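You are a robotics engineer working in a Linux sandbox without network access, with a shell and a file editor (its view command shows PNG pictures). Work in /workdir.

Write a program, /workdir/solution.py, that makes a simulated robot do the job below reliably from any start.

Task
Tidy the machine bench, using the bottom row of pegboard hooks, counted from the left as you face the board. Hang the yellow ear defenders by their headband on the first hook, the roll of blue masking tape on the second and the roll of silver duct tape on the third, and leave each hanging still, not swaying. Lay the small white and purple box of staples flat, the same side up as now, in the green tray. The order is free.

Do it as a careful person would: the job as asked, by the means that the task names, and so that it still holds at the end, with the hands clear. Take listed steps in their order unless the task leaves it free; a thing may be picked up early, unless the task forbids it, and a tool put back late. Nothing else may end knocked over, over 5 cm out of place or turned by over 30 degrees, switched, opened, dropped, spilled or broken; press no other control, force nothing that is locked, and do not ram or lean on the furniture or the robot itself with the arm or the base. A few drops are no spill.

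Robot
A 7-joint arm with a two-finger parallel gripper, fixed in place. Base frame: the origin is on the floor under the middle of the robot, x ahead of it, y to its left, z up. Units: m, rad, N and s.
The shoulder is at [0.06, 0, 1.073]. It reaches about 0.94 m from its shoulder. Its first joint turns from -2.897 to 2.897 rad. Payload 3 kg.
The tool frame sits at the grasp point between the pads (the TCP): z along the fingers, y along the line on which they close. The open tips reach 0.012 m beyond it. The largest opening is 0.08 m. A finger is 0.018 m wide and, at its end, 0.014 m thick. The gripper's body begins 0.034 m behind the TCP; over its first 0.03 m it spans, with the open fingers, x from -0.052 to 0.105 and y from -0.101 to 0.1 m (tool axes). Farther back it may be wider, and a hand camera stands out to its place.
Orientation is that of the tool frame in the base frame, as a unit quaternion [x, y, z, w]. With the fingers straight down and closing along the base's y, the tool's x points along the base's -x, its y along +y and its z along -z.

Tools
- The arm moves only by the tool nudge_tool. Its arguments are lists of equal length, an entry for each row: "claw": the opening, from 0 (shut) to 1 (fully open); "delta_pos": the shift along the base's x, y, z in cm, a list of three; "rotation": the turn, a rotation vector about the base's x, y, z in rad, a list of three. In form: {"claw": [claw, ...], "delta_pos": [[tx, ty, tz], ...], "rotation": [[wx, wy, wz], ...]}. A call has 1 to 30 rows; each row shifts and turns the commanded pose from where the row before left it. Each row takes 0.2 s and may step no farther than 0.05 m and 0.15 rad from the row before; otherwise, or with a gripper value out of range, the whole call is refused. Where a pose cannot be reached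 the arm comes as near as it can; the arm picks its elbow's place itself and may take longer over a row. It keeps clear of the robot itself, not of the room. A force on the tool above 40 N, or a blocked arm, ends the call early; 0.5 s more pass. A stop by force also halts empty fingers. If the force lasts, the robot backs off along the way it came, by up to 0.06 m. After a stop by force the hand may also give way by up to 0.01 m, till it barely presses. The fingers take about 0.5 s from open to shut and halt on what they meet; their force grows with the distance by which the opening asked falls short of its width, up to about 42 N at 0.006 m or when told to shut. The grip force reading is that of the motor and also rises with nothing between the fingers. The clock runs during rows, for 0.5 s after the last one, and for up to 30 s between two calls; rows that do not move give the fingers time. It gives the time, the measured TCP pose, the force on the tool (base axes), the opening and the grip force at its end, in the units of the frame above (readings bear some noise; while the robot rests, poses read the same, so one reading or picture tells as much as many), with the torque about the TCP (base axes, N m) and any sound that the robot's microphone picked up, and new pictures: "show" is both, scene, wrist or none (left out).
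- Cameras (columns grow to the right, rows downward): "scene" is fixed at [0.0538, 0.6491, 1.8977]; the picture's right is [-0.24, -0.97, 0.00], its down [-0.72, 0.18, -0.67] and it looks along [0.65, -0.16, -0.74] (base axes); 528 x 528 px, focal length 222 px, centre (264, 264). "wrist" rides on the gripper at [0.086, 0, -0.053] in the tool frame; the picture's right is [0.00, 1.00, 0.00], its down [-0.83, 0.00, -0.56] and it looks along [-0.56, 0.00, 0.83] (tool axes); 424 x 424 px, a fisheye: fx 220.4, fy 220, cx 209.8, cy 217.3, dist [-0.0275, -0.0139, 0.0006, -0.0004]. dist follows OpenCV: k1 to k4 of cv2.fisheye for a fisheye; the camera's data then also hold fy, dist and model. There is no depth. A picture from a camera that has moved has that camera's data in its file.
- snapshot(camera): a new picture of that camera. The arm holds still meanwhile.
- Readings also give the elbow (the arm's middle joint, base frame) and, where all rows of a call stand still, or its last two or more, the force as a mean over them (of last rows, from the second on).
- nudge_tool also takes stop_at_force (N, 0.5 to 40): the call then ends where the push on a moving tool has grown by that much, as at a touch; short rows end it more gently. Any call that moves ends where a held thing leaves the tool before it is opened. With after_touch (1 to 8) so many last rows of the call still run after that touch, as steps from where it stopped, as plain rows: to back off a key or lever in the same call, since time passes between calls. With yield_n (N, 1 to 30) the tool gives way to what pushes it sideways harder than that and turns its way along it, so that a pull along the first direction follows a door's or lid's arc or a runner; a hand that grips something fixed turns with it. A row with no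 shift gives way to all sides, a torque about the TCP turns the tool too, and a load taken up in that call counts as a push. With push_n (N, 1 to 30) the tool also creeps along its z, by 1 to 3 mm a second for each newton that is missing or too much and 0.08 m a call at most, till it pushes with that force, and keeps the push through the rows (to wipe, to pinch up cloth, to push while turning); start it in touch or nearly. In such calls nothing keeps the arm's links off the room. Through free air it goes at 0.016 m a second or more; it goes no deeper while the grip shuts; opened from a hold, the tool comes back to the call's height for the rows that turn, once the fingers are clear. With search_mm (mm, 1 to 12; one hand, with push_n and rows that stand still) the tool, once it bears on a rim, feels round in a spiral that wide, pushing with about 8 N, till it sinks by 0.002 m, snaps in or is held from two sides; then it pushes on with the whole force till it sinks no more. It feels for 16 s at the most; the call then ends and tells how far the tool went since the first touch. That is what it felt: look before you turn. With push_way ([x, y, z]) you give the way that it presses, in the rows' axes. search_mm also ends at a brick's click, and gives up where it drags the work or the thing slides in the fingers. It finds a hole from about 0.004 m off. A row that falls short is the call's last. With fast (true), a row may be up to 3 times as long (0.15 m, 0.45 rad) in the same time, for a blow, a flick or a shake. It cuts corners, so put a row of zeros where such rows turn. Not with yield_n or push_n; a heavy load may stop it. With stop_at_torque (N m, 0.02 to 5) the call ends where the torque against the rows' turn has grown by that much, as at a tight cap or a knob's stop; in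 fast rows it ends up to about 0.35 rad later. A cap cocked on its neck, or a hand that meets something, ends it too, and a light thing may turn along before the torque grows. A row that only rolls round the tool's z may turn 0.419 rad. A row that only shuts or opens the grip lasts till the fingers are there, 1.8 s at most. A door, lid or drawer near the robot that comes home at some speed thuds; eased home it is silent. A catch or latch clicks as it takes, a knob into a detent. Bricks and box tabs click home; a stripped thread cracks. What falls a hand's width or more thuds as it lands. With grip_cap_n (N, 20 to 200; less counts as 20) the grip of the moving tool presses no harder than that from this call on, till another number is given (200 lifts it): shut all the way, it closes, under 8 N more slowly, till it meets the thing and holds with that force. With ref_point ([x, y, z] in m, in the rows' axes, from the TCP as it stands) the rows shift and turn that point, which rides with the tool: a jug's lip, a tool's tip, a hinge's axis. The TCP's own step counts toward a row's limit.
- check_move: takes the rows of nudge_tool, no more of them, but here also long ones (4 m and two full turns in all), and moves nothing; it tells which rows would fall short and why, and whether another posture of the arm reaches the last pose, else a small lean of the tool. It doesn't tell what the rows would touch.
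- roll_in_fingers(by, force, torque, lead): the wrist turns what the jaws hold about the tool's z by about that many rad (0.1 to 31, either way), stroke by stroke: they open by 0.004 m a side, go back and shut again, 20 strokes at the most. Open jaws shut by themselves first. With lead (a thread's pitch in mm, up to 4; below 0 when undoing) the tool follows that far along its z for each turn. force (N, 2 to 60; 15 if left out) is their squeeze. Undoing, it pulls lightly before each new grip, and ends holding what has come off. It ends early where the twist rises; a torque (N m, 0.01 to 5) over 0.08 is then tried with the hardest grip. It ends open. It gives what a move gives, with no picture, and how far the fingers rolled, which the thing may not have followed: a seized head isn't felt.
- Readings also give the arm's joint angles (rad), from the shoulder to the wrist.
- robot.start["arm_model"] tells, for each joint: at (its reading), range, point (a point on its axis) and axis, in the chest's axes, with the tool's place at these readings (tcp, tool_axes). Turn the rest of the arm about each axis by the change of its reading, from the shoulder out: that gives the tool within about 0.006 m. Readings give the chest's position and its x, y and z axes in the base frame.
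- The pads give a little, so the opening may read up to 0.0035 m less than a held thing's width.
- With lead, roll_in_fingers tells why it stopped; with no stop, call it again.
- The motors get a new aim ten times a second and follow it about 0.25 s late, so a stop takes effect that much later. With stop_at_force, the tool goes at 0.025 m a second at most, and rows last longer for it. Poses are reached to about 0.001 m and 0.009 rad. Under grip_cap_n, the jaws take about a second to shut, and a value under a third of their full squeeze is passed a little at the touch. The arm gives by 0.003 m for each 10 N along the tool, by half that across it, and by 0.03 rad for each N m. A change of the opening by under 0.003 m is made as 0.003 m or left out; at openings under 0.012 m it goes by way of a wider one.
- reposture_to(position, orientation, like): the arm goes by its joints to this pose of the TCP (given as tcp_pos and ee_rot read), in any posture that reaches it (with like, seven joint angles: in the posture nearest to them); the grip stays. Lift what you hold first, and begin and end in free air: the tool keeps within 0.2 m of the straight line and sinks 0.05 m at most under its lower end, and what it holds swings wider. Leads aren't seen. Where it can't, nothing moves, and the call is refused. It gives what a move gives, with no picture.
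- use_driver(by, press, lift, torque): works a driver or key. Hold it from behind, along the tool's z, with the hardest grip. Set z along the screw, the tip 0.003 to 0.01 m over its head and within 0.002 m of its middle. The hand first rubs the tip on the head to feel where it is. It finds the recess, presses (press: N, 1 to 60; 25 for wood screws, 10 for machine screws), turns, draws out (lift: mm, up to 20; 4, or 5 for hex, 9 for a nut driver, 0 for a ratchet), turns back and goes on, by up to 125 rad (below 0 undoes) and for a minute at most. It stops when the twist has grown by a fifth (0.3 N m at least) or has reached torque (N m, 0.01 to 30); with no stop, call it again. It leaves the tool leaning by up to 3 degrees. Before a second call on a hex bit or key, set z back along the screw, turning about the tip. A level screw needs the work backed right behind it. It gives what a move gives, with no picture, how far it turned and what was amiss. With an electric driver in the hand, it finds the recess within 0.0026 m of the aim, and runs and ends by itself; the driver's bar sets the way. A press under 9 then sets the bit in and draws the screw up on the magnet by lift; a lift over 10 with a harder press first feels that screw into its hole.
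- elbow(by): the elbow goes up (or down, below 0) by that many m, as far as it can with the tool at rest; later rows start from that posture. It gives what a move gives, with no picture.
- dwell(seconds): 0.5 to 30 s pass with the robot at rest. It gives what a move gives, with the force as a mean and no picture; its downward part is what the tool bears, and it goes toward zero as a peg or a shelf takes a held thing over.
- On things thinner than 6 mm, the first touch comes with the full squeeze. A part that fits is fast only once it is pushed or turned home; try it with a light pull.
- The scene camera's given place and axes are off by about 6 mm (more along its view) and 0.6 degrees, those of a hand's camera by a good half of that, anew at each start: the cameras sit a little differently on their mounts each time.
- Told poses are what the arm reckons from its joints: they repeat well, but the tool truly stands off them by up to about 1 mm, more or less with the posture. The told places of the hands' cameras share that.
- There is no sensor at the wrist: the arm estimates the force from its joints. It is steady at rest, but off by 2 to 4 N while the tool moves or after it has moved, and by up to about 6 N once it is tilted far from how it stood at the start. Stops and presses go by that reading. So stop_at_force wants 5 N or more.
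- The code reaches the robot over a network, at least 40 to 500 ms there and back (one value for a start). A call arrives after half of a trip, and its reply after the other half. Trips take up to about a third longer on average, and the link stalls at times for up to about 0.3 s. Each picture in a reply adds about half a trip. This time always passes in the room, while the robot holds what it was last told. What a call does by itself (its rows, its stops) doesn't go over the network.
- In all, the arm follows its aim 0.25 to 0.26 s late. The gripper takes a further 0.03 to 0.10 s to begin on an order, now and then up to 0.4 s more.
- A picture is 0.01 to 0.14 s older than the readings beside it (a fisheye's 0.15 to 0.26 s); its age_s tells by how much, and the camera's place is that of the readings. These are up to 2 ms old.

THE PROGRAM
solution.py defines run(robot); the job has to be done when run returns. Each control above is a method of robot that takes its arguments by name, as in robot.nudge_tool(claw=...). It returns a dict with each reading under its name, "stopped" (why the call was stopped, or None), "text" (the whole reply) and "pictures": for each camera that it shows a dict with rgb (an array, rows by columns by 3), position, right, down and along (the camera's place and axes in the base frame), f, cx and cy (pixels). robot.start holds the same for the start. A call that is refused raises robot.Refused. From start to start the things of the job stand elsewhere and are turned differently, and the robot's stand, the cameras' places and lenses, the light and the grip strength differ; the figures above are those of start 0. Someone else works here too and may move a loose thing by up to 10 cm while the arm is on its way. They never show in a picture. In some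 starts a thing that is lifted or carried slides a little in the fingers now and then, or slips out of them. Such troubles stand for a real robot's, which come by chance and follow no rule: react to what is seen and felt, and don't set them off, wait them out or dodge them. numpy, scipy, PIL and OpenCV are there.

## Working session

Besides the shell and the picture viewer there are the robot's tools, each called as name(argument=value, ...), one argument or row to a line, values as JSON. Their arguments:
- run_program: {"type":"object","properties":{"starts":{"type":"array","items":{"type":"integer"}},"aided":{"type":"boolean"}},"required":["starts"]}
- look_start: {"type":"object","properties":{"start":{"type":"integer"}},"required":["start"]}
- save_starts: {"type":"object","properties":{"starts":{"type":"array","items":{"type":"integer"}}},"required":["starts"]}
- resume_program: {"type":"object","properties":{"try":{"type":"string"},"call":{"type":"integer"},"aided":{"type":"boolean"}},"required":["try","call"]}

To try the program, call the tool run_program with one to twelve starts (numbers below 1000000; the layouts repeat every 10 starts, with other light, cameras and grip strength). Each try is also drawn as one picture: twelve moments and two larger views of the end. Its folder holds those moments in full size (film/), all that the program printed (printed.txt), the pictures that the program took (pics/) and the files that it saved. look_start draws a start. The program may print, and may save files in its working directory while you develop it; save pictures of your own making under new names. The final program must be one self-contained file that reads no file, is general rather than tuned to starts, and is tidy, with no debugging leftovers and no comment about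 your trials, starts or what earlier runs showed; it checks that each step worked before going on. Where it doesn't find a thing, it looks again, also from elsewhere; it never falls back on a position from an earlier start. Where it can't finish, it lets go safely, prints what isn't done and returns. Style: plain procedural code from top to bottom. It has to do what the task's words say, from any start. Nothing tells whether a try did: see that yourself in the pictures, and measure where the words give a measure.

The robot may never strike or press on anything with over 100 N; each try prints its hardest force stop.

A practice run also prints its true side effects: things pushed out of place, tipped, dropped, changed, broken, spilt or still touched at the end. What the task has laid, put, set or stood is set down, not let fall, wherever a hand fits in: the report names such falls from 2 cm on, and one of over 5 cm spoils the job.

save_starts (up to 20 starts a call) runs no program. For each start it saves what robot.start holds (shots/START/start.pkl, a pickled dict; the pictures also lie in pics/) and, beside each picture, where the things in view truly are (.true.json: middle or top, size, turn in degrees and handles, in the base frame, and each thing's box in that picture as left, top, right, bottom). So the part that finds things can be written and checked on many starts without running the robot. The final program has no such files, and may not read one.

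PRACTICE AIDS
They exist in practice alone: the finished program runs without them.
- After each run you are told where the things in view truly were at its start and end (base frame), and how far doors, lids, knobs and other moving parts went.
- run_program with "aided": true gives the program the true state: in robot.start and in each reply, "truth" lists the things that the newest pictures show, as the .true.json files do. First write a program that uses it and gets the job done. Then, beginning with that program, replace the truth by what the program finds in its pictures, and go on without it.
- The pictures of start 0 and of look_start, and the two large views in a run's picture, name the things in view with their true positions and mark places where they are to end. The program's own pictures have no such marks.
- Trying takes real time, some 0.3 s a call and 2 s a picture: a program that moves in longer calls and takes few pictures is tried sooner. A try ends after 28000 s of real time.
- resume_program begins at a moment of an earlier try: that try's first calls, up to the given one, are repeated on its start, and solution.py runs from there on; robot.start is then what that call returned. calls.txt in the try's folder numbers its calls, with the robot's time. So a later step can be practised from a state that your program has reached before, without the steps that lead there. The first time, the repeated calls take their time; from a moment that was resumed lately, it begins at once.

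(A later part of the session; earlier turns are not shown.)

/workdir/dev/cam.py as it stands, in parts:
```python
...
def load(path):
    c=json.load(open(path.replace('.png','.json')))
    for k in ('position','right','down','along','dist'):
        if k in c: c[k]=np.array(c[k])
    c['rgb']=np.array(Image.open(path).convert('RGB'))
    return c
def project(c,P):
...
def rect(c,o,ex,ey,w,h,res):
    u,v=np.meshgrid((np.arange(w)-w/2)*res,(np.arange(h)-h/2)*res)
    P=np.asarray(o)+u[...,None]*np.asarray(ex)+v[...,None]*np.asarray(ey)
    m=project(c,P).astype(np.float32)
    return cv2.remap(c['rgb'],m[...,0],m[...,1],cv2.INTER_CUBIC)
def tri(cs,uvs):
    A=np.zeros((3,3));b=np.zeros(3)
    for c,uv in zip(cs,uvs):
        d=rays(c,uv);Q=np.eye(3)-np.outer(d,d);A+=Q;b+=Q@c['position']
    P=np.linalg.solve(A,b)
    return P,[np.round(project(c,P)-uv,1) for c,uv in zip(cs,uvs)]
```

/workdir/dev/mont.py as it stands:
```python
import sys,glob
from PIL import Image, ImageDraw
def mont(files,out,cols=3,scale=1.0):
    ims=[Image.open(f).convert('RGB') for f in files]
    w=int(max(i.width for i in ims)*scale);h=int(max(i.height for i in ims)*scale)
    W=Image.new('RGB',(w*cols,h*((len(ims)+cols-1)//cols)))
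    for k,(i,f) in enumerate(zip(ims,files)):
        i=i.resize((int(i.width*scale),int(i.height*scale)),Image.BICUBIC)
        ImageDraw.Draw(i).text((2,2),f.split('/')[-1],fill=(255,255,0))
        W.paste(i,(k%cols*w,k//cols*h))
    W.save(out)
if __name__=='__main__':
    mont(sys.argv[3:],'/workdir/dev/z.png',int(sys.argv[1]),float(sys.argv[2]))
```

View /workdir/dev/z.png

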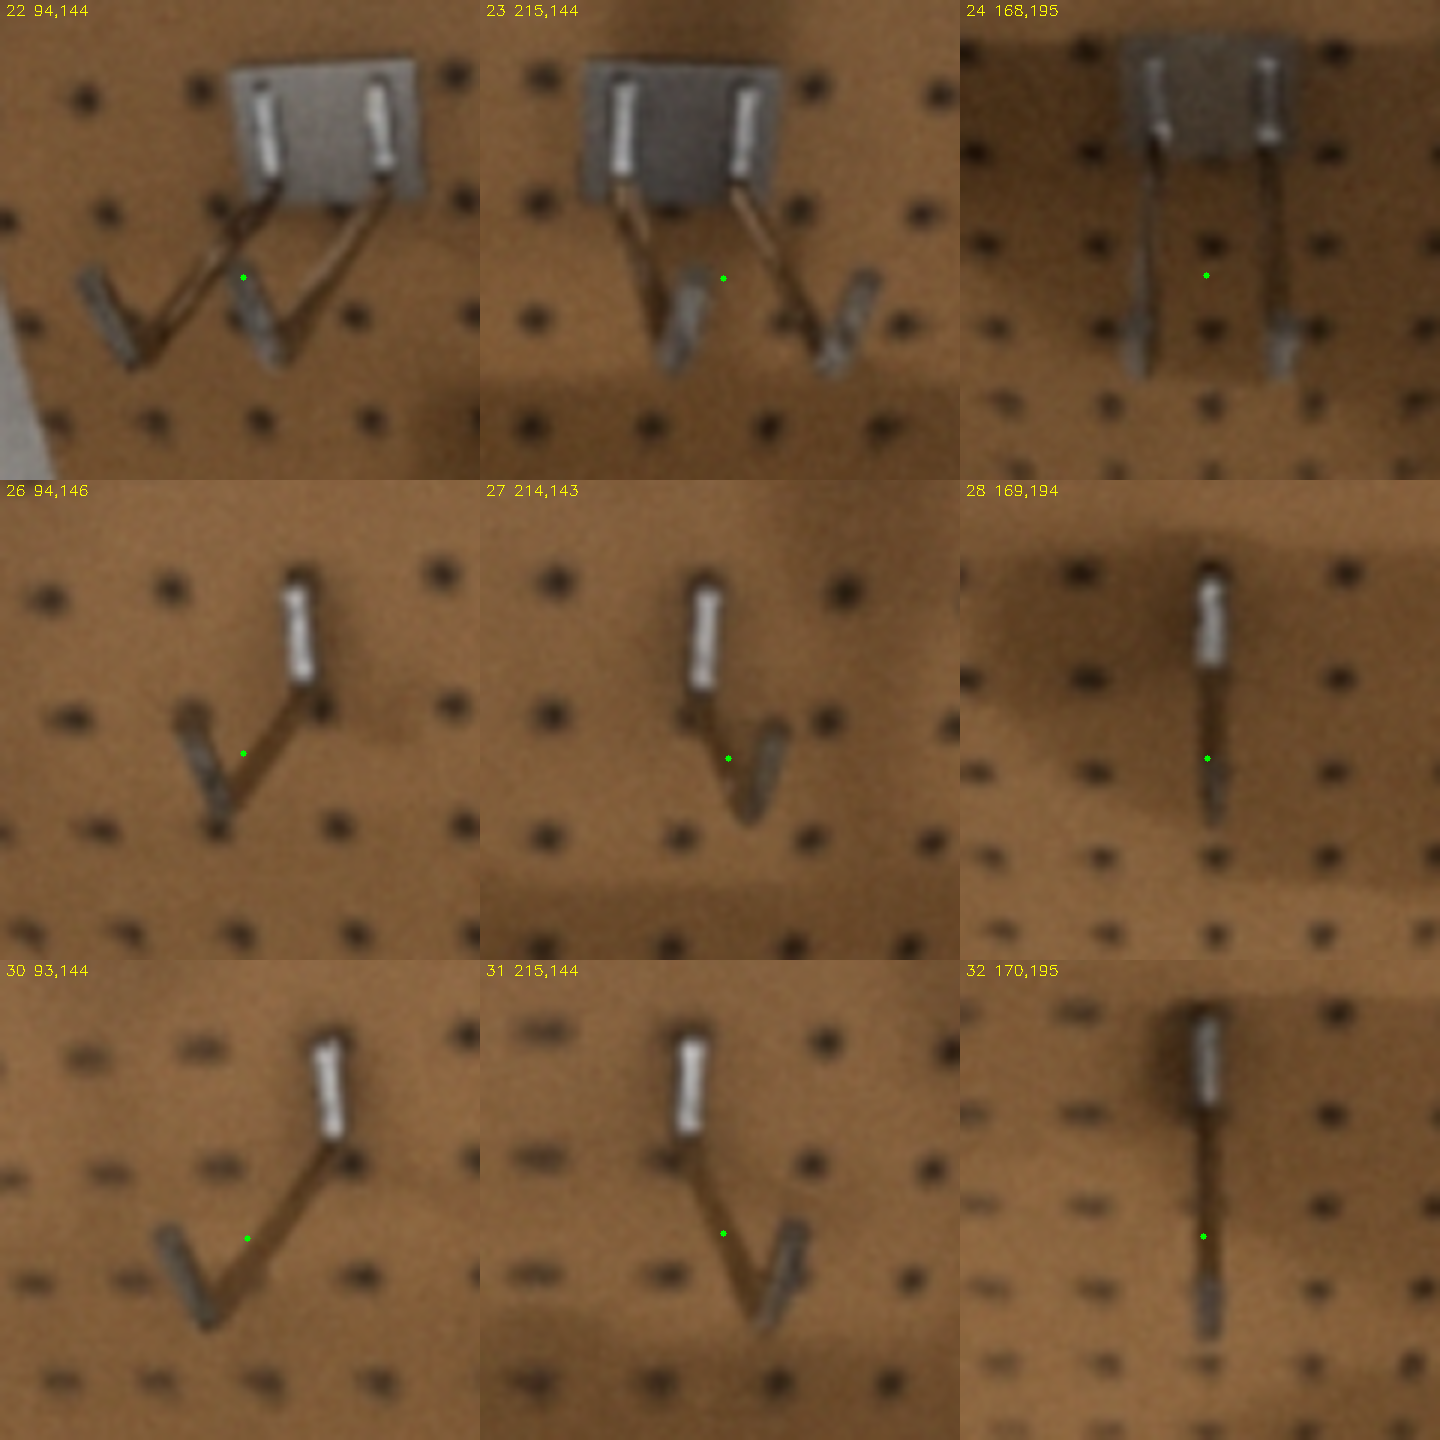

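```bash
cd /workdir/dev; cat > t2.py <<'E'
from cam import *
P='/workdir/runs/002_start4/pics/'
C={k:load(P+f'{k:03d}_wrist.png') for k in (19,21,22,23,24,26,27,28,30,31,32)}
O={22:(94,144,0,0),23:(215,144,480,0),24:(168,195,960,0),26:(94,146,0,480),27:(214,143,480,480),28:(169,194,960,480),30:(93,144,0,960),31:(215,144,480,960),32:(170,195,960,960)}
def T(name,**kw):
    cs=[];uv=[]
    for k,(x,y) in kw.items():
        k=int(k[1:]);o=O[k];cs.append(C[k]);uv.append([o[0]+(x-o[2])/6-.5,o[1]+(y-o[3])/6-.5])
    print(name,*tri(cs,uv))
T('h1 L top',k22=(260,88),k23=(626,80),k24=(1154,58))
T('h1 L root',k22=(272,182),k23=(622,182),k24=(1160,138))
T('h1 L bend',k22=(138,358),k23=(672,364),k24=(1136,368))
T('h1 L tip',k22=(88,270),k23=(700,272))
T('h1 R root',k22=(386,178),k23=(740,184),k24=(1268,140))
T('h1 R bend',k22=(280,356),k23=(830,368),k24=(1280,370))
T('h1 R tip',k22=(234,268),k23=(868,274))
T('plate TL',k22=(230,70),k23=(586,58),k24=(1120,36))
T('plate BR',k22=(426,198),k23=(774,204),k24=(1296,156))
T('h2 top',k26=(294,585),k27=(708,588),k28=(1212,578))
T('h2 root',k26=(304,690),k27=(700,698),k28=(1211,672))
T('h2 bend',k26=(226,808),k27=(748,818),k28=(1213,818))
T('h2 tip',k26=(190,712),k27=(778,722))
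T('h3 top',k30=(326,1042),k31=(693,1038),k32=(1207,1018))
T('h3 root',k30=(335,1144),k31=(688,1142),k32=(1208,1112))
T('h3 bend',k30=(208,1320),k31=(764,1320),k32=(1208,1332))
T('h3 tip',k30=(166,1230),k31=(796,1224))
a=rect(C[21],[0.878,0.1,1.55],[0,-1,0],[0,0,-1],1100,620,0.001)
b=rect(C[19],[0.878,0.1,1.55],[0,-1,0],[0,0,-1],1100,620,0.001)
Image.fromarray(np.vstack([a,b])).save('z.png')
E
python3 t2.py
```

```text
h1 L top [0.8752 0.4281 1.5177] [array([-0., -0.]), array([-0.1,  0.1]), array([ 0.1, -0. ])]
h1 L root [0.8745 0.4278 1.4989] [array([0.3, 0.2]), array([ 0. , -0.4]), array([-0.3,  0.2])]
h1 L bend [0.8066 0.429  1.5006] [array([-0.1,  0.3]), array([-0.5, -0.4]), array([0.5, 0. ])]
h1 L tip [0.7968 0.4281 1.5198] [array([0. , 0.5]), array([-0. , -0.6])]
h1 R root [0.8747 0.4057 1.4986] [array([0.1, 0.2]), array([ 0. , -0.1]), array([-0.1, -0.1])]
h1 R bend [0.806  0.4063 1.5007] [array([0.1, 0.5]), array([-0. , -0.5]), array([-0., -0.])]
h1 R tip [0.7961 0.4066 1.5199] [array([0., 0.]), array([-0., -0.])]
plate TL [0.879  0.4349 1.5205] [array([ 0. , -0.1]), array([-0.1,  0.1]), array([0.1, 0. ])]
plate BR [0.8755 0.3991 1.4941] [array([-0.2,  0. ]), array([-0.4,  0.1]), array([ 0.5, -0.1])]
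h2 top [0.8766 0.1629 1.5172] [array([ 0.1, -0.1]), array([-0.2, -0.1]), array([0.2, 0.1])]
h2 root [0.8738 0.1631 1.498 ] [array([-0.2,  0.3]), array([-0.1, -0. ]), array([ 0.2, -0.2])]
h2 bend [0.8306 0.1632 1.4993] [array([0.2, 0.2]), array([-0.1, -0.5]), array([-0.1,  0.3])]
h2 tip [0.8228 0.1626 1.5183] [array([0. , 0.7]), array([ 0. , -0.7])]
h3 top [ 0.8751 -0.0656  1.5179] [array([-0.2,  0.2]), array([-0.5, -0.2]), array([0.7, 0. ])]
h3 root [ 0.8713 -0.0658  1.4989] [array([-0.5,  0.6]), array([-0.2,  0. ]), array([ 0.6, -0.5])]
h3 bend [ 0.804  -0.0652  1.5022] [array([-0. ,  0.1]), array([-0.5, -0.4]), array([0.4, 0.3])]
h3 tip [ 0.7956 -0.0657  1.5206] [array([-0.,  0.]), array([-0., -0.])]
```

View /workdir/dev/z.png

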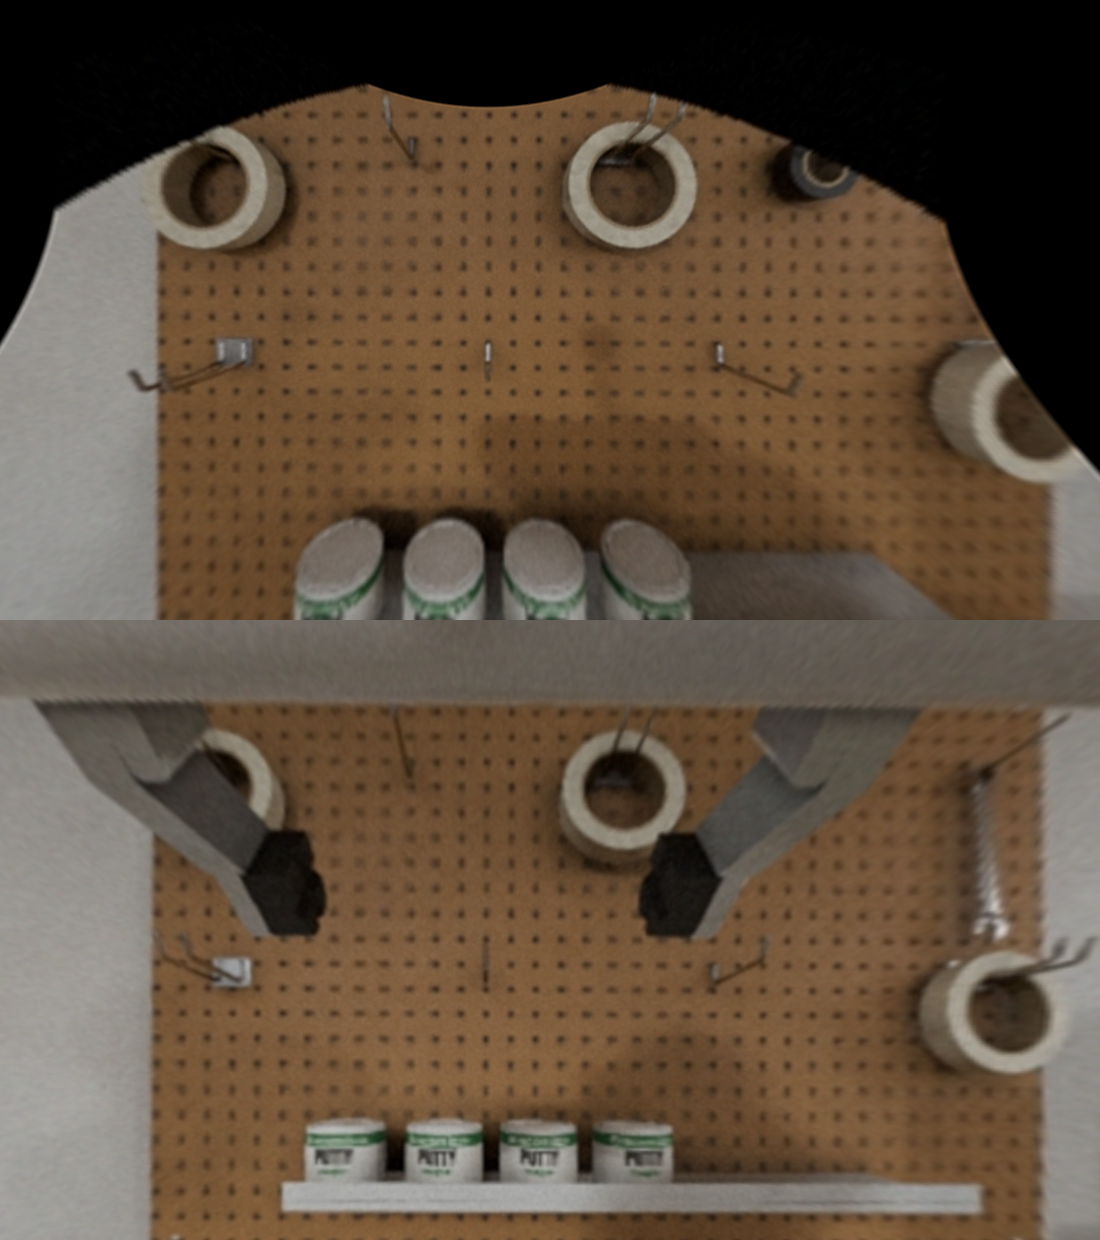

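```bash
cd /workdir; cat > dev/base.py <<'E'
import numpy as np, pickle
from scipy.spatial.transform import Rotation as Rot
np.set_printoptions(precision=4,suppress=True,linewidth=160)
UP=np.array([0,0,1.])
def rot(ax,a): return Rot.from_rotvec(np.asarray(ax,float)*a).as_matrix()
class B:
    def __init__(s,robot):
        s.robot=robot; s.r=robot.start; s.log=[]; s.claw=min(1,s.r['width']/0.08)
        if s.r['gripper_force']>5: s.claw=0
        s.T={}
        s.upd()
    def upd(s):
        for t in s.r.get('truth',[]) or []:
            if t['name']=='masking tape' and t['centre'][2]>1.2 and 'masking tape' in s.T: continue
            s.T[t['name']]=t
    def frame(s):
        s.h=[np.array(s.T[f'bottom {k} pegboard hook']['top']) for k in ('left','second','third')]
        l=s.h[0]-s.h[2]; l[2]=0; s.l=l/np.linalg.norm(l); s.n=np.cross(s.l,UP)
        s.W=np.array([s.n,s.l,UP]).T
    def pose(s): return np.array(s.r['tcp_pos']),Rot.from_quat(s.r['ee_rot']).as_matrix()
    def ori(s,pitch,roll,yaw=0):
        return s.W@rot(UP,yaw)@rot([0,1,0],-pitch)@np.diag([-1,1,-1.])@rot(UP,roll)
    def go(s,p,R=None,claw=None,step=0.04,turn=0.13,tag='',**kw):
        p0,R0=s.pose()
        if R is None: R=R0
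        if claw is not None: s.claw=claw
        rv=Rot.from_matrix(R@R0.T).as_rotvec(); d=np.asarray(p)-p0
        n=int(min(28,max(1,np.ceil(np.linalg.norm(d)/step),np.ceil(np.linalg.norm(rv)/turn))))
        r=s.robot.nudge_tool(claw=[s.claw]*(n+2),delta_pos=[list(d*100/n)]*n+[[0,0,0]]*2,rotation=[list(rv/n)]*n+[[0,0,0]]*2,**kw)
        s.r=r; s.upd(); s.log.append(r)
        print(len(s.log),tag,np.asarray(p),'->',r['tcp_pos'],r['stopped'],'q',r['joint angles'],'F',r.get('mean force',r['ft_force']),'T',r['torque'],'w',r['width'],r['gripper_force'])
        return r
    def save(s): pickle.dump(s.log,open('log.pkl','wb'))
E
cat > solution.py <<'E'
import sys; sys.path.insert(0,'/workdir/dev')
from base import *
def run(robot):
    b=B(robot); b.frame()
    W=b.W
    b.go(W@[0.42,b.h[1]@b.l,1.3],b.ori(0,0))
    c=np.array(b.T['ear defenders']['centre'])
    CP=np.array([0.086,0,-0.053]); AL=np.array([-0.5632,0,0.8263])
    def look(pitch,roll,yaw,dist,**kw):
        R=b.ori(pitch,roll,yaw)
        b.go(c-R@AL*dist-R@CP,R,show='wrist')
    b.go(c+[0,0,0.25],b.ori(0,0))
    look(-0.5,0,0,0.2)
    for yaw in (0,-0.8,-1.6,-2.4,-1.2,0.8,1.6,2.4,3.1):
        look(0,0,yaw,0.2)
    look(0,0,1.6,0.22)
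    look(0,0,0,0.22)
    look(0.4,0,0,0.24)
    look(0.4,0,-0.6,0.24)
    b.go(W@[0.42,b.h[1]@b.l,1.3],b.ori(0,0))
    b.save()
E
```

```text
(no output)
```

run_program(
  starts=[5],
  aided=true,
)

```text
start 5: the program ran to its end; ended at 40 s after 17 calls; force stops 3, the hardest at 40 N; side effects: none; picture: runs/003_start5/film.png
truly, at the start (base frame, m): ear defenders middle [0.613, 0.433, 0.921], turned -12.0 degrees; bottom left pegboard hook top [0.36, 0.81, 1.503], turned -45.0 degrees; masking tape middle [0.205, 0.288, 0.892], turned -9.0 degrees; bottom second pegboard hook top [0.551, 0.642, 1.502], turned -45.0 degrees; duct tape middle [0.371, 0.199, 0.904], turned 39.0 degrees; bottom third pegboard hook top [0.701, 0.468, 1.503], turned -45.0 degrees; staple box middle [0.375, 0.445, 0.892], turned -37.0 degrees; offcuts tray inside top [0.573, -0.021, 0.928], turned 135.0 degrees; borer switch middle [0.704, -0.032, 1.236], turned to -24.0 degrees (shut -24.0, open 24.0); borer feed lever middle [0.756, -0.097, 1.324], turned to -0.0 degrees (shut 0.0, open 60.0); borer quill middle [0.746, 0.011, 1.114], slid to -0.0 (shut 0.0, open 0.05); borer spindle middle [0.746, 0.011, 1.018], turned to 0.0 degrees (shut 0.0, open 360.0); offcuts tray middle [0.573, -0.021, 0.96], turned 135.0 degrees
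truly, at the end (base frame, m): ear defenders middle [0.613, 0.433, 0.921], turned -12.0 degrees; bottom left pegboard hook top [0.36, 0.81, 1.503], turned -45.0 degrees; masking tape middle [0.205, 0.288, 0.892], turned -9.0 degrees; bottom second pegboard hook top [0.551, 0.642, 1.502], turned -45.0 degrees; duct tape middle [0.371, 0.199, 0.904], turned 39.0 degrees; bottom third pegboard hook top [0.701, 0.468, 1.503], turned -45.0 degrees; staple box middle [0.375, 0.445, 0.892], turned -37.0 degrees; offcuts tray inside top [0.573, -0.021, 0.928], turned 135.0 degrees; putty jar middle [0.509, 0.649, 1.335], turned -51.0 degrees; putty jar middle [0.566, 0.592, 1.335], turned -49.0 degrees; putty jar middle [0.449, 0.708, 1.335], turned -46.0 degrees; putty jar middle [0.624, 0.535, 1.335], turned -44.0 degrees; nailer contact tip middle [0.083, 0.321, 0.91], slid to -0.0 (shut 0.0, open 0.006); nailer trigger middle [0.118, 0.45, 0.91], slid to -0.0 (shut 0.0, open 0.008); brad nailer middle [0.095, 0.47, 0.91], turned 45.0 degrees
truly, parts that move: borer switch turns from -24 (shut) to 24 (open) degrees: -24 at the start, -24 to -24 on the way, -24 at the end; borer feed lever turns from 0 (shut) to 60 (open) degrees: -0 at the start, -0 to -0 on the way, -0 at the end; borer quill slides from 0 (shut) to 50 (open) mm: -0 at the start, -0 to -0 on the way, -0 at the end; borer spindle turns from 0 (shut) to 360 (open) degrees: 0 at the start, 0 to 0 on the way, 0 at the end; nailer contact tip slides from 0 (shut) to 6 (open) mm: -0 at the start, -0 to -0 on the way, -0 at the end; nailer trigger slides from 0 (shut) to 8 (open) mm: -0 at the start, -0 to -0 on the way, -0 at the end
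1.0343] None q [0.326, 0.482, 0.445, 1.543, -0.215, 1.171, 0.829] F [1.76, 0.62, 0.46] T [0.07, 0.06, 0.05] w 0.08 0.1
6  [0.5947 0.4524 1.0333] -> [0.5949, 0.4527, 1.033] None q [0.466, 0.529, 0.307, 1.445, -0.169, 1.196, 1.611] F [0.32, -1.4, 2.01] T [0.16, -0.06, 0.03] w 0.08 0.0
7  [0.6142 0.4596 1.0333] -> [0.5966, 0.454, 1.0326] stopped in row 3: the arm was blocked (hand on something outside); the commanded pose is now the measured one q [0.482, 0.536, 0.288, 1.429, -0.161, 1.201, 1.714] F [0.9, -1.5, 1.8] T [0.15, -0.09, -0.06] w 0.08 0.0
8  [0.5886 0.4438 1.0333] -> [0.5888, 0.4435, 1.0331] None q [0.407, 0.492, 0.363, 1.513, -0.182, 1.164, 1.22] F [1.53, 0.22, 0.78] T [0.12, 0.14, -0.1] w 0.08 0.0
9  [0.6133 0.4064 1.0333] -> [0.6132, 0.4064, 1.0338] None q [0.112, 0.548, 0.663, 1.52, -0.354, 1.194, -0.75] F [1.43, 0.06, 0.26] T [0.03, 0.16, -0.04] w 0.08 0.1
10  [0.6324 0.4147 1.0333] -> [0.6316, 0.4149, 1.0321] None q [0.075, 0.658, 0.757, 1.403, -0.459, 1.257, -1.513] F [-0.05, 1.0, 0.27] T [-0.19, -0.08, 0.03] w 0.08 0.1
11  [0.6396 0.4341 1.0333] -> [0.6332, 0.4189, 1.0335] stopped in row 3: the arm was blocked; the commanded pose is now the measured one q [0.073, 0.679, 0.78, 1.381, -0.48, 1.271, -1.67] F [0.6, -0.1, 0.4] T [-0.06, 0.12, -0.03] w 0.08 0.0
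12  [0.6326 0.451  1.0333] -> [0.6268, 0.4104, 1.0293] stopped in row 2: the arm was blocked (hand on something outside); the commanded pose is now the measured one q [0.035, 0.648, 0.796, 1.45, -0.476, 1.236, -1.738] F [1.3, -0.9, 0.5] T [0.07, 0.14, -0.19] w 0.08 0.1
13  [0.6405 0.407  1.0498] -> [0.6315, 0.3989, 1.0425] stopped in row 4: the arm was blocked (hand on something outside); the commanded pose is now the measured one q [0.038, 0.616, 0.764, 1.442, -0.436, 1.255, -1.566] F [2.34, 0.42, 2.26] T [-0.08, 0.04, -0.08] w 0.08 0.0
14  [0.5862 0.4062 1.0498] -> [0.5857, 0.4069, 1.0506] None q [0.215, 0.424, 0.531, 1.606, -0.227, 1.176, 0.01] F [0.96, 0.54, 2.25] T [-0.02, 0.0, 0.08] w 0.08 0.0
15  [0.5409 0.3611 1.0357] -> [0.5413, 0.3603, 1.0353] None q [0.045, 0.059, 0.595, 2.244, 0.063, 0.454, -0.202] F [-0.3, -0.78, 2.06] T [0.12, -0.01, 0.03] w 0.08 0.1
16  [0.5128 0.4144 1.0357] -> [0.5131, 0.4145, 1.0362] None q [0.246, 0.119, 0.532, 2.133, -0.497, 0.621, 0.948] F [1.07, -1.19, 2.13] T [0.06, 0.32, 0.0] w 0.08 0.1
17  [0.2511 0.343  1.3   ] -> [0.2503, 0.343, 1.3003] None q [0.49, -0.531, 0.396, 1.953, 0.195, 1.682, 0.079] F [0.3, -0.37, -0.17] T [0.06, 0.22, 0.01] w 0.08 0.0
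```

```bash
cd /workdir; P=runs/003_start5; ls $P/pics | grep wrist.png | tr '\n' ' '; cat $P/calls.txt | tr '\n' ';'; head -6 $P/printed.txt; python3 dev/mont.py 4 0.9 $(ls $P/pics/*wrist.png | tail -14 | sed -n '1,7p;10,14p'); cp dev/z.png dev/z1.png; python3 - <<'E'
from PIL import Image
import glob
f=sorted(glob.glob('/workdir/runs/003_start5/film/*'))
print(f)
W=Image.new('RGB',(1500,1000))
for i,k in enumerate(f[3:9]):
    W.paste(Image.open(k).crop((130,140,330,340)).resize((500,500),Image.BICUBIC),(i%3*500,i//3*500))
W.save('/workdir/dev/z.png')
E
```

```text
000_wrist.png 004_wrist.png 005_wrist.png 006_wrist.png 007_wrist.png 009_wrist.png 010_wrist.png 011_wrist.png 013_wrist.png 014_wrist.png 015_wrist.png 017_wrist.png 018_wrist.png 020_wrist.png 021_wrist.png 1 3.8 s nudge_tool;2 6.7 s nudge_tool;3 7.6 s nudge_tool;4 8.5 s nudge_tool;5 11.0 s nudge_tool;6 13.5 s nudge_tool;7 14.7 s nudge_tool;8 16.6 s nudge_tool;9 20.9 s nudge_tool;10 23.4 s nudge_tool;11 24.7 s nudge_tool;12 26.6 s nudge_tool;13 28.7 s nudge_tool;14 32.4 s nudge_tool;15 34.3 s nudge_tool;16 36.4 s nudge_tool;17 39.5 s nudge_tool;1  [0.2511 0.343  1.3   ] -> [0.2507, 0.3425, 1.3002] None q [0.255, -0.592, 0.539, 1.946, 0.293, 1.712, -0.026] F [0.48, -0.81, 0.66] T [0.03, 0.13, -0.07] w 0.08 0.1
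2  [0.613 0.433 1.171] -> [0.6081, 0.4309, 1.174] stopped in row 12: the force on the tool passed its limit at 40 N (the readings are from after the stop); the commanded pose is now the measured one q [0.29, 0.545, 0.574, 1.115, -0.283, 1.548, 0.012] F [-22.6, -17.49, 6.45] T [0.02, 0.23, 0.07] w 0.08 0.1
3  [0.6346 0.4545 1.0323] -> [0.6089, 0.4315, 1.172] stopped in row 2: the force on the tool passed its limit at 40 N (the readings are from after the stop); the commanded pose is now the measured one q [0.288, 0.545, 0.574, 1.122, -0.283, 1.541, 0.012] F [-0.3, -0.7, 0.8] T [0.16, -0.14, -0.12] w 0.08 0.1
4  [0.5941 0.4142 1.0333] -> [0.609, 0.4311, 1.1699] stopped in row 2: the force on the tool passed its limit at 40 N (the readings are from after the stop); the commanded pose is now the measured one q [0.288, 0.546, 0.572, 1.124, -0.284, 1.541, 0.012] F [0.8, 0.8, -0.1] T [-0.07, 0.02, 0.07] w 0.08 0.1
5  [0.5864 0.4334 1.0333] -> [0.5863, 0.4329, 1.0343] None q [0.326, 0.482, 0.445, 1.543, -0.215, 1.171, 0.829] F [1.76, 0.62, 0.46] T [0.07, 0.06, 0.05] w 0.08 0.1
6  [0.5947 0.4524 1.0333] -> [0.5949, 0.4527, 1.033] None q [0.466, 0.529, 0.307, 1.445, -0.169, 1.196, 1.611] F [0.32, -1.4, 2.01] T [0.16, -0.06, 0.03] w 0.08 0.0
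['/workdir/runs/003_start5/film/00_0s.png', '/workdir/runs/003_start5/film/01_7s.png', '/workdir/runs/003_start5/film/02_7s.png', '/workdir/runs/003_start5/film/03_14s.png', '/workdir/runs/003_start5/film/04_21s.png', '/workdir/runs/003_start5/film/05_21s.png', '/workdir/runs/003_start5/film/06_27s.png', '/workdir/runs/003_start5/film/07_27s.png', '/workdir/runs/003_start5/film/08_32s.png', '/workdir/runs/003_start5/film/09_40s.png', '/workdir/runs/003_start5/film/10_40s.png', '/workdir/runs/003_start5/film/11_40s.png']
```

View /workdir/dev/z1.png

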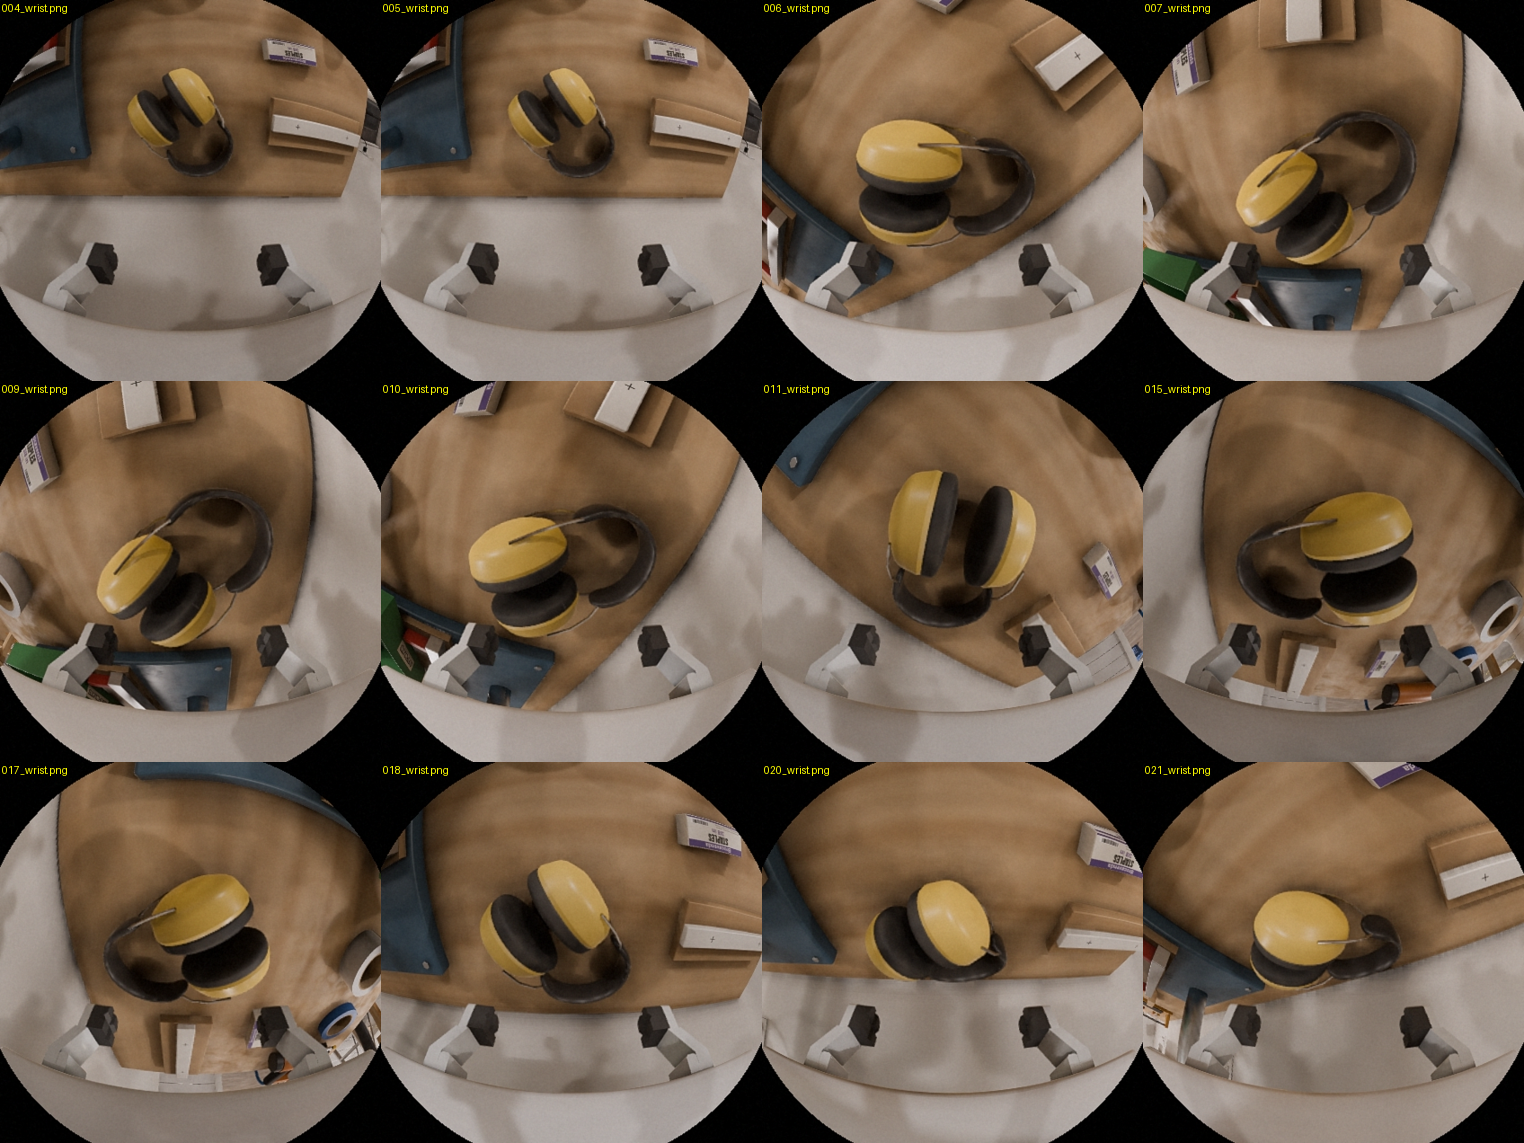

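View /workdir/dev/z.png

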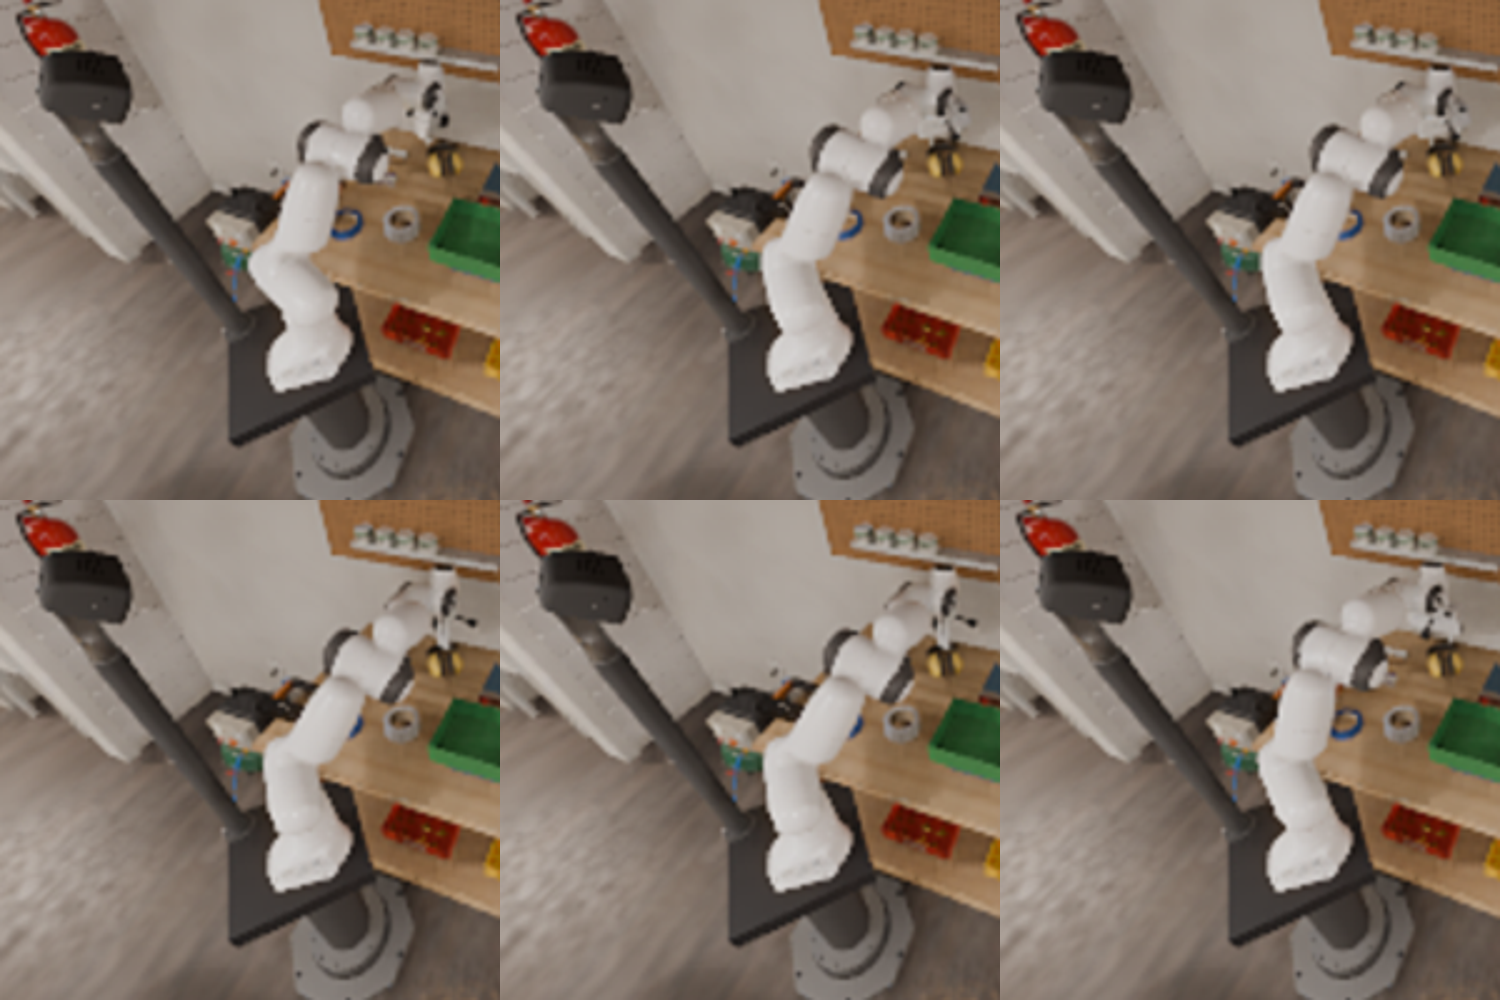

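```bash
cd /workdir/dev; cat > t3.py <<'E'
from cam import *
import glob
C=[load(f) for f in sorted(glob.glob('/workdir/runs/003_start5/pics/*wrist.png'))[1:]]
c0=np.array([0.613,0.433,0.88]); a=np.radians(-12)
ex=np.array([np.cos(a),np.sin(a),0]); ey=np.array([-np.sin(a),np.cos(a),0]); ez=np.array([0,0,1.])
C2=[load(f'/workdir/runs/002_start4/pics/{k:03d}_wrist.png') for k in (3,)]
# voxel carving on "not wood"
X,Y,Z=np.meshgrid(np.arange(-0.075,0.0751,0.001),np.arange(-0.11,0.1101,0.001),np.arange(0,0.0951,0.001),indexing='ij')
P=c0+X[...,None]*ex+Y[...,None]*ey+Z[...,None]*ez
cnt=np.zeros(X.shape,int); yel=np.zeros(X.shape,int)
ms=[]
for c in C[2:]:
    im=cv2.GaussianBlur(c['rgb'],(0,0),0.7).astype(float); r,g,b=im[...,0],im[...,1],im[...,2]
    y=((g-b)/(r+1)>0.4)&(g/(r+1)>0.69)
    k=((r-b)/(r+10)<0.3)&(r<100)
    m=(y|k).astype(np.uint8); m=cv2.morphologyEx(m,cv2.MORPH_CLOSE,np.ones((5,5),np.uint8))
    ms.append(cv2.resize(np.where(m[...,None]>0,c['rgb'],255).astype(np.uint8),(250,250)))
    uv=np.round(project(c,P)).astype(int).clip(0,423)
    cnt+=m[uv[...,1],uv[...,0]]==0
V=cnt<=1
def show(A): return cv2.resize(cv2.applyColorMap(np.uint8(A*255),cv2.COLORMAP_JET)[...,::-1]*(A[...,None]>0),None,fx=3,fy=3,interpolation=cv2.INTER_NEAREST).astype(np.uint8)
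top=(V*(Z/0.095)).max(2).T[::-1]
side=(V[76:]*(X[76:]/0.075)).max(0)[::-1]
out=[show(top),show(side),show(V[:,:,41].T[::-1]*0.5),show(V[:,:,25].T[::-1]*0.5)]
for o in out:
    o[::30]=90; 
W=np.hstack(out)
row=np.hstack(ms[:6]); row=cv2.resize(row,(W.shape[1],int(250*W.shape[1]/1500)))
Image.fromarray(np.vstack([W,row])).save('z.png')
for y in range(100,-101,-10):
    j=y+110; s=V[76:,j]
    if s.any():
        xs=np.nonzero(s.any(1))[0]+1; zs=np.nonzero(s.any(0))[0]; s2=V[:75,j]
        xs2=np.nonzero(s2.any(1))[0]-75
        print(y,'x',xs.min(),xs.max(),'z',zs.min(),zs.max(),'left x',xs2.min() if len(xs2) else None,xs2.max() if len(xs2) else None)
E
python3 t3.py
```

```text
100 x 1 30 z 0 14 left x -5 -1
90 x 1 44 z 0 32 left x -28 -1
80 x 2 50 z 0 41 left x -39 -32
70 x 14 54 z 0 48 left x -47 -43
60 x 48 58 z 3 33 left x -49 -49
50 x 50 60 z 9 34 left x -53 -52
40 x 52 59 z 19 36 left x None None
30 x 51 58 z 22 36 left x None None
20 x 53 55 z 27 34 left x None None
0 x 21 42 z 19 44 left x -43 -24
-10 x 12 59 z 0 62 left x -50 -14
-20 x 3 64 z 0 74 left x -54 -11
-30 x 1 68 z 0 80 left x -38 -1
-40 x 1 69 z 0 85 left x -33 -1
-50 x 1 69 z 0 85 left x -29 -1
-60 x 1 67 z 0 84 left x -26 -20
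-70 x 4 62 z 22 77 left x -24 -18
-80 x 8 58 z 2 69 left x -24 -16
-90 x 13 51 z 17 59 left x -21 -16
```

View /workdir/dev/z.png

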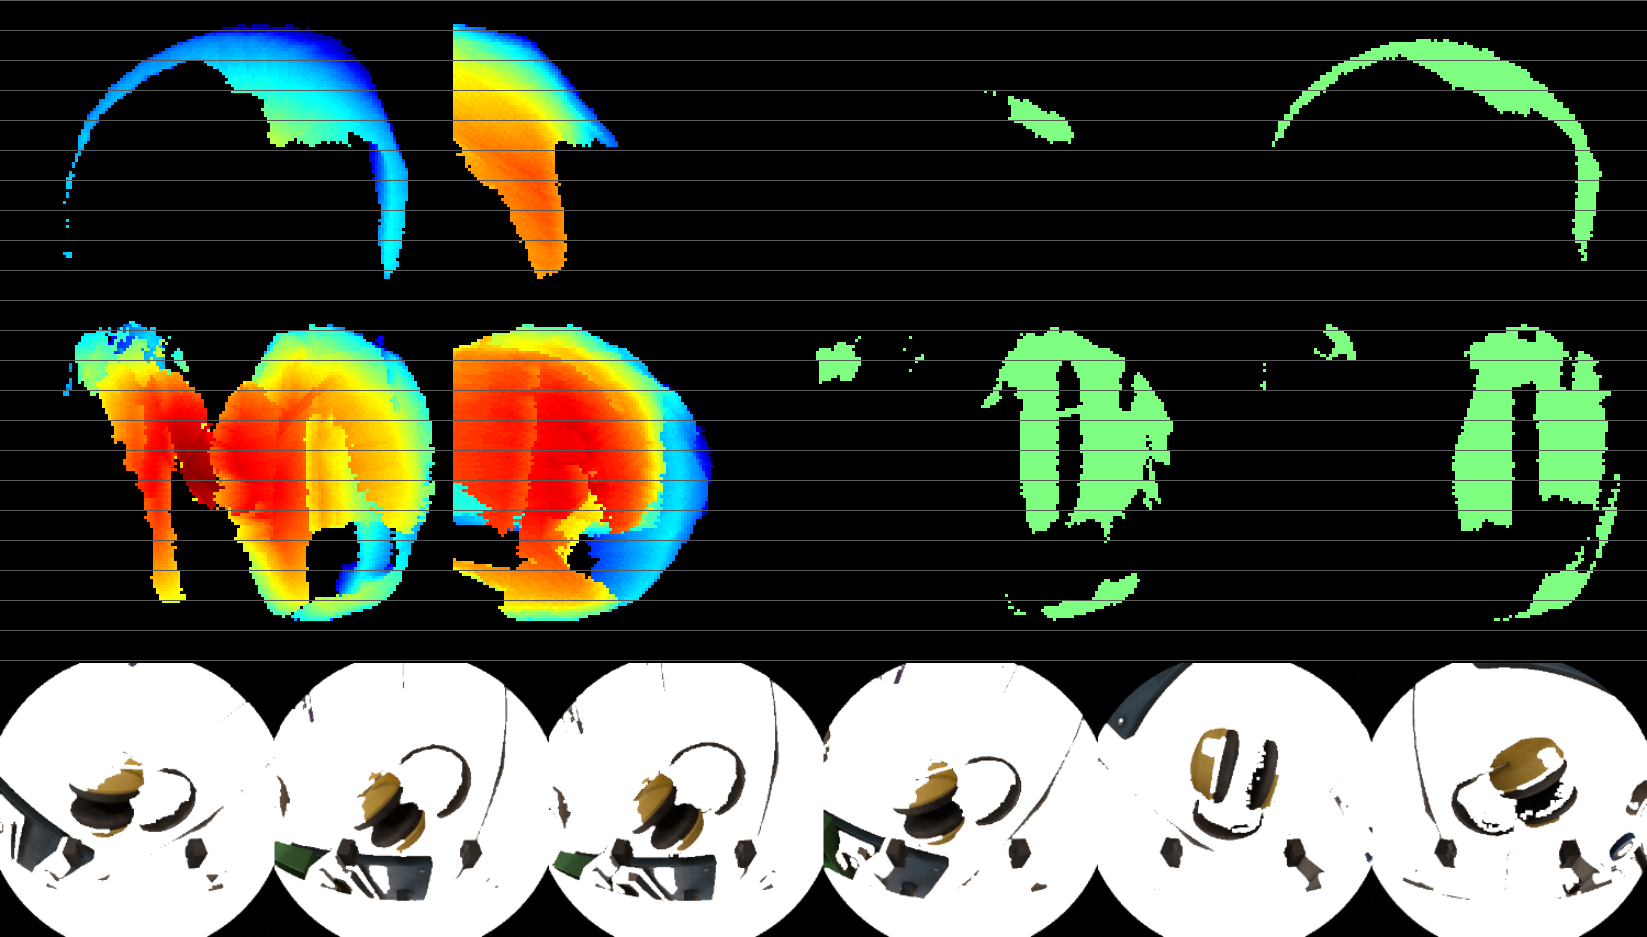

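```bash
cd /workdir/dev; cat > t4.py <<'E'
from cam import *
import glob
from scipy.spatial.transform import Rotation as Rot
def frame(c0,deg,tilt=0.2):
    R=Rot.from_euler('z',deg,degrees=True).as_matrix()@Rot.from_euler('x',-tilt).as_matrix()
    return np.array(c0),R
t=np.linspace(0,2*np.pi,60)
def model():
    L=[]
    a=np.linspace(-0.35,np.pi+0.35,40)
    for r in (0.0495,0.057):
        for w in (-0.014,0.014):
            L.append((np.c_[r*np.cos(a),0.083+(r+0.0)*np.sin(a),w+0*a],(0,255,0)))
    for s in (-1,1):
        for u,k,col in ((0.012,0.9,(255,0,255)),(0.027,1,(0,255,255)),(0.058,0.65,(255,0,0))):
            L.append((np.c_[s*(u+0*t),0.051*k*np.cos(t),0.041*k*np.sin(t)],col))
    return L
V=[(load(f'/workdir/runs/003_start5/pics/{k:03d}_wrist.png'),(0.613,0.433),-12) for k in (7,10,11,15,21)]+[(load('/workdir/runs/002_start4/pics/003_wrist.png'),(0.661,-0.095),82)]
out=[]
for c,xy,deg in V:
    a=np.radians(deg); ey=np.array([-np.sin(a),np.cos(a),0])
    o,R=frame(np.r_[xy,0.921]-0.044*ey,deg)
    u=project(c,np.r_[xy,0.92]); x0,y0=int(u[0])-105,int(u[1])-105
    im=cv2.resize(c['rgb'][y0:y0+210,x0:x0+210],None,fx=2.5,fy=2.5,interpolation=cv2.INTER_CUBIC)
    im=np.uint8(255*(im/255.)**0.6)
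    for P,col in model():
        q=(project(c,o+P@R.T)-[x0,y0]+.5)*2.5
        for p in q: cv2.circle(im,(int(p[0]),int(p[1])),1,col,-1)
    out.append(im)
Image.fromarray(np.vstack([np.hstack(out[:3]),np.hstack(out[3:])])).save('z.png')
E
python3 t4.py
```

```text
(no output)
```

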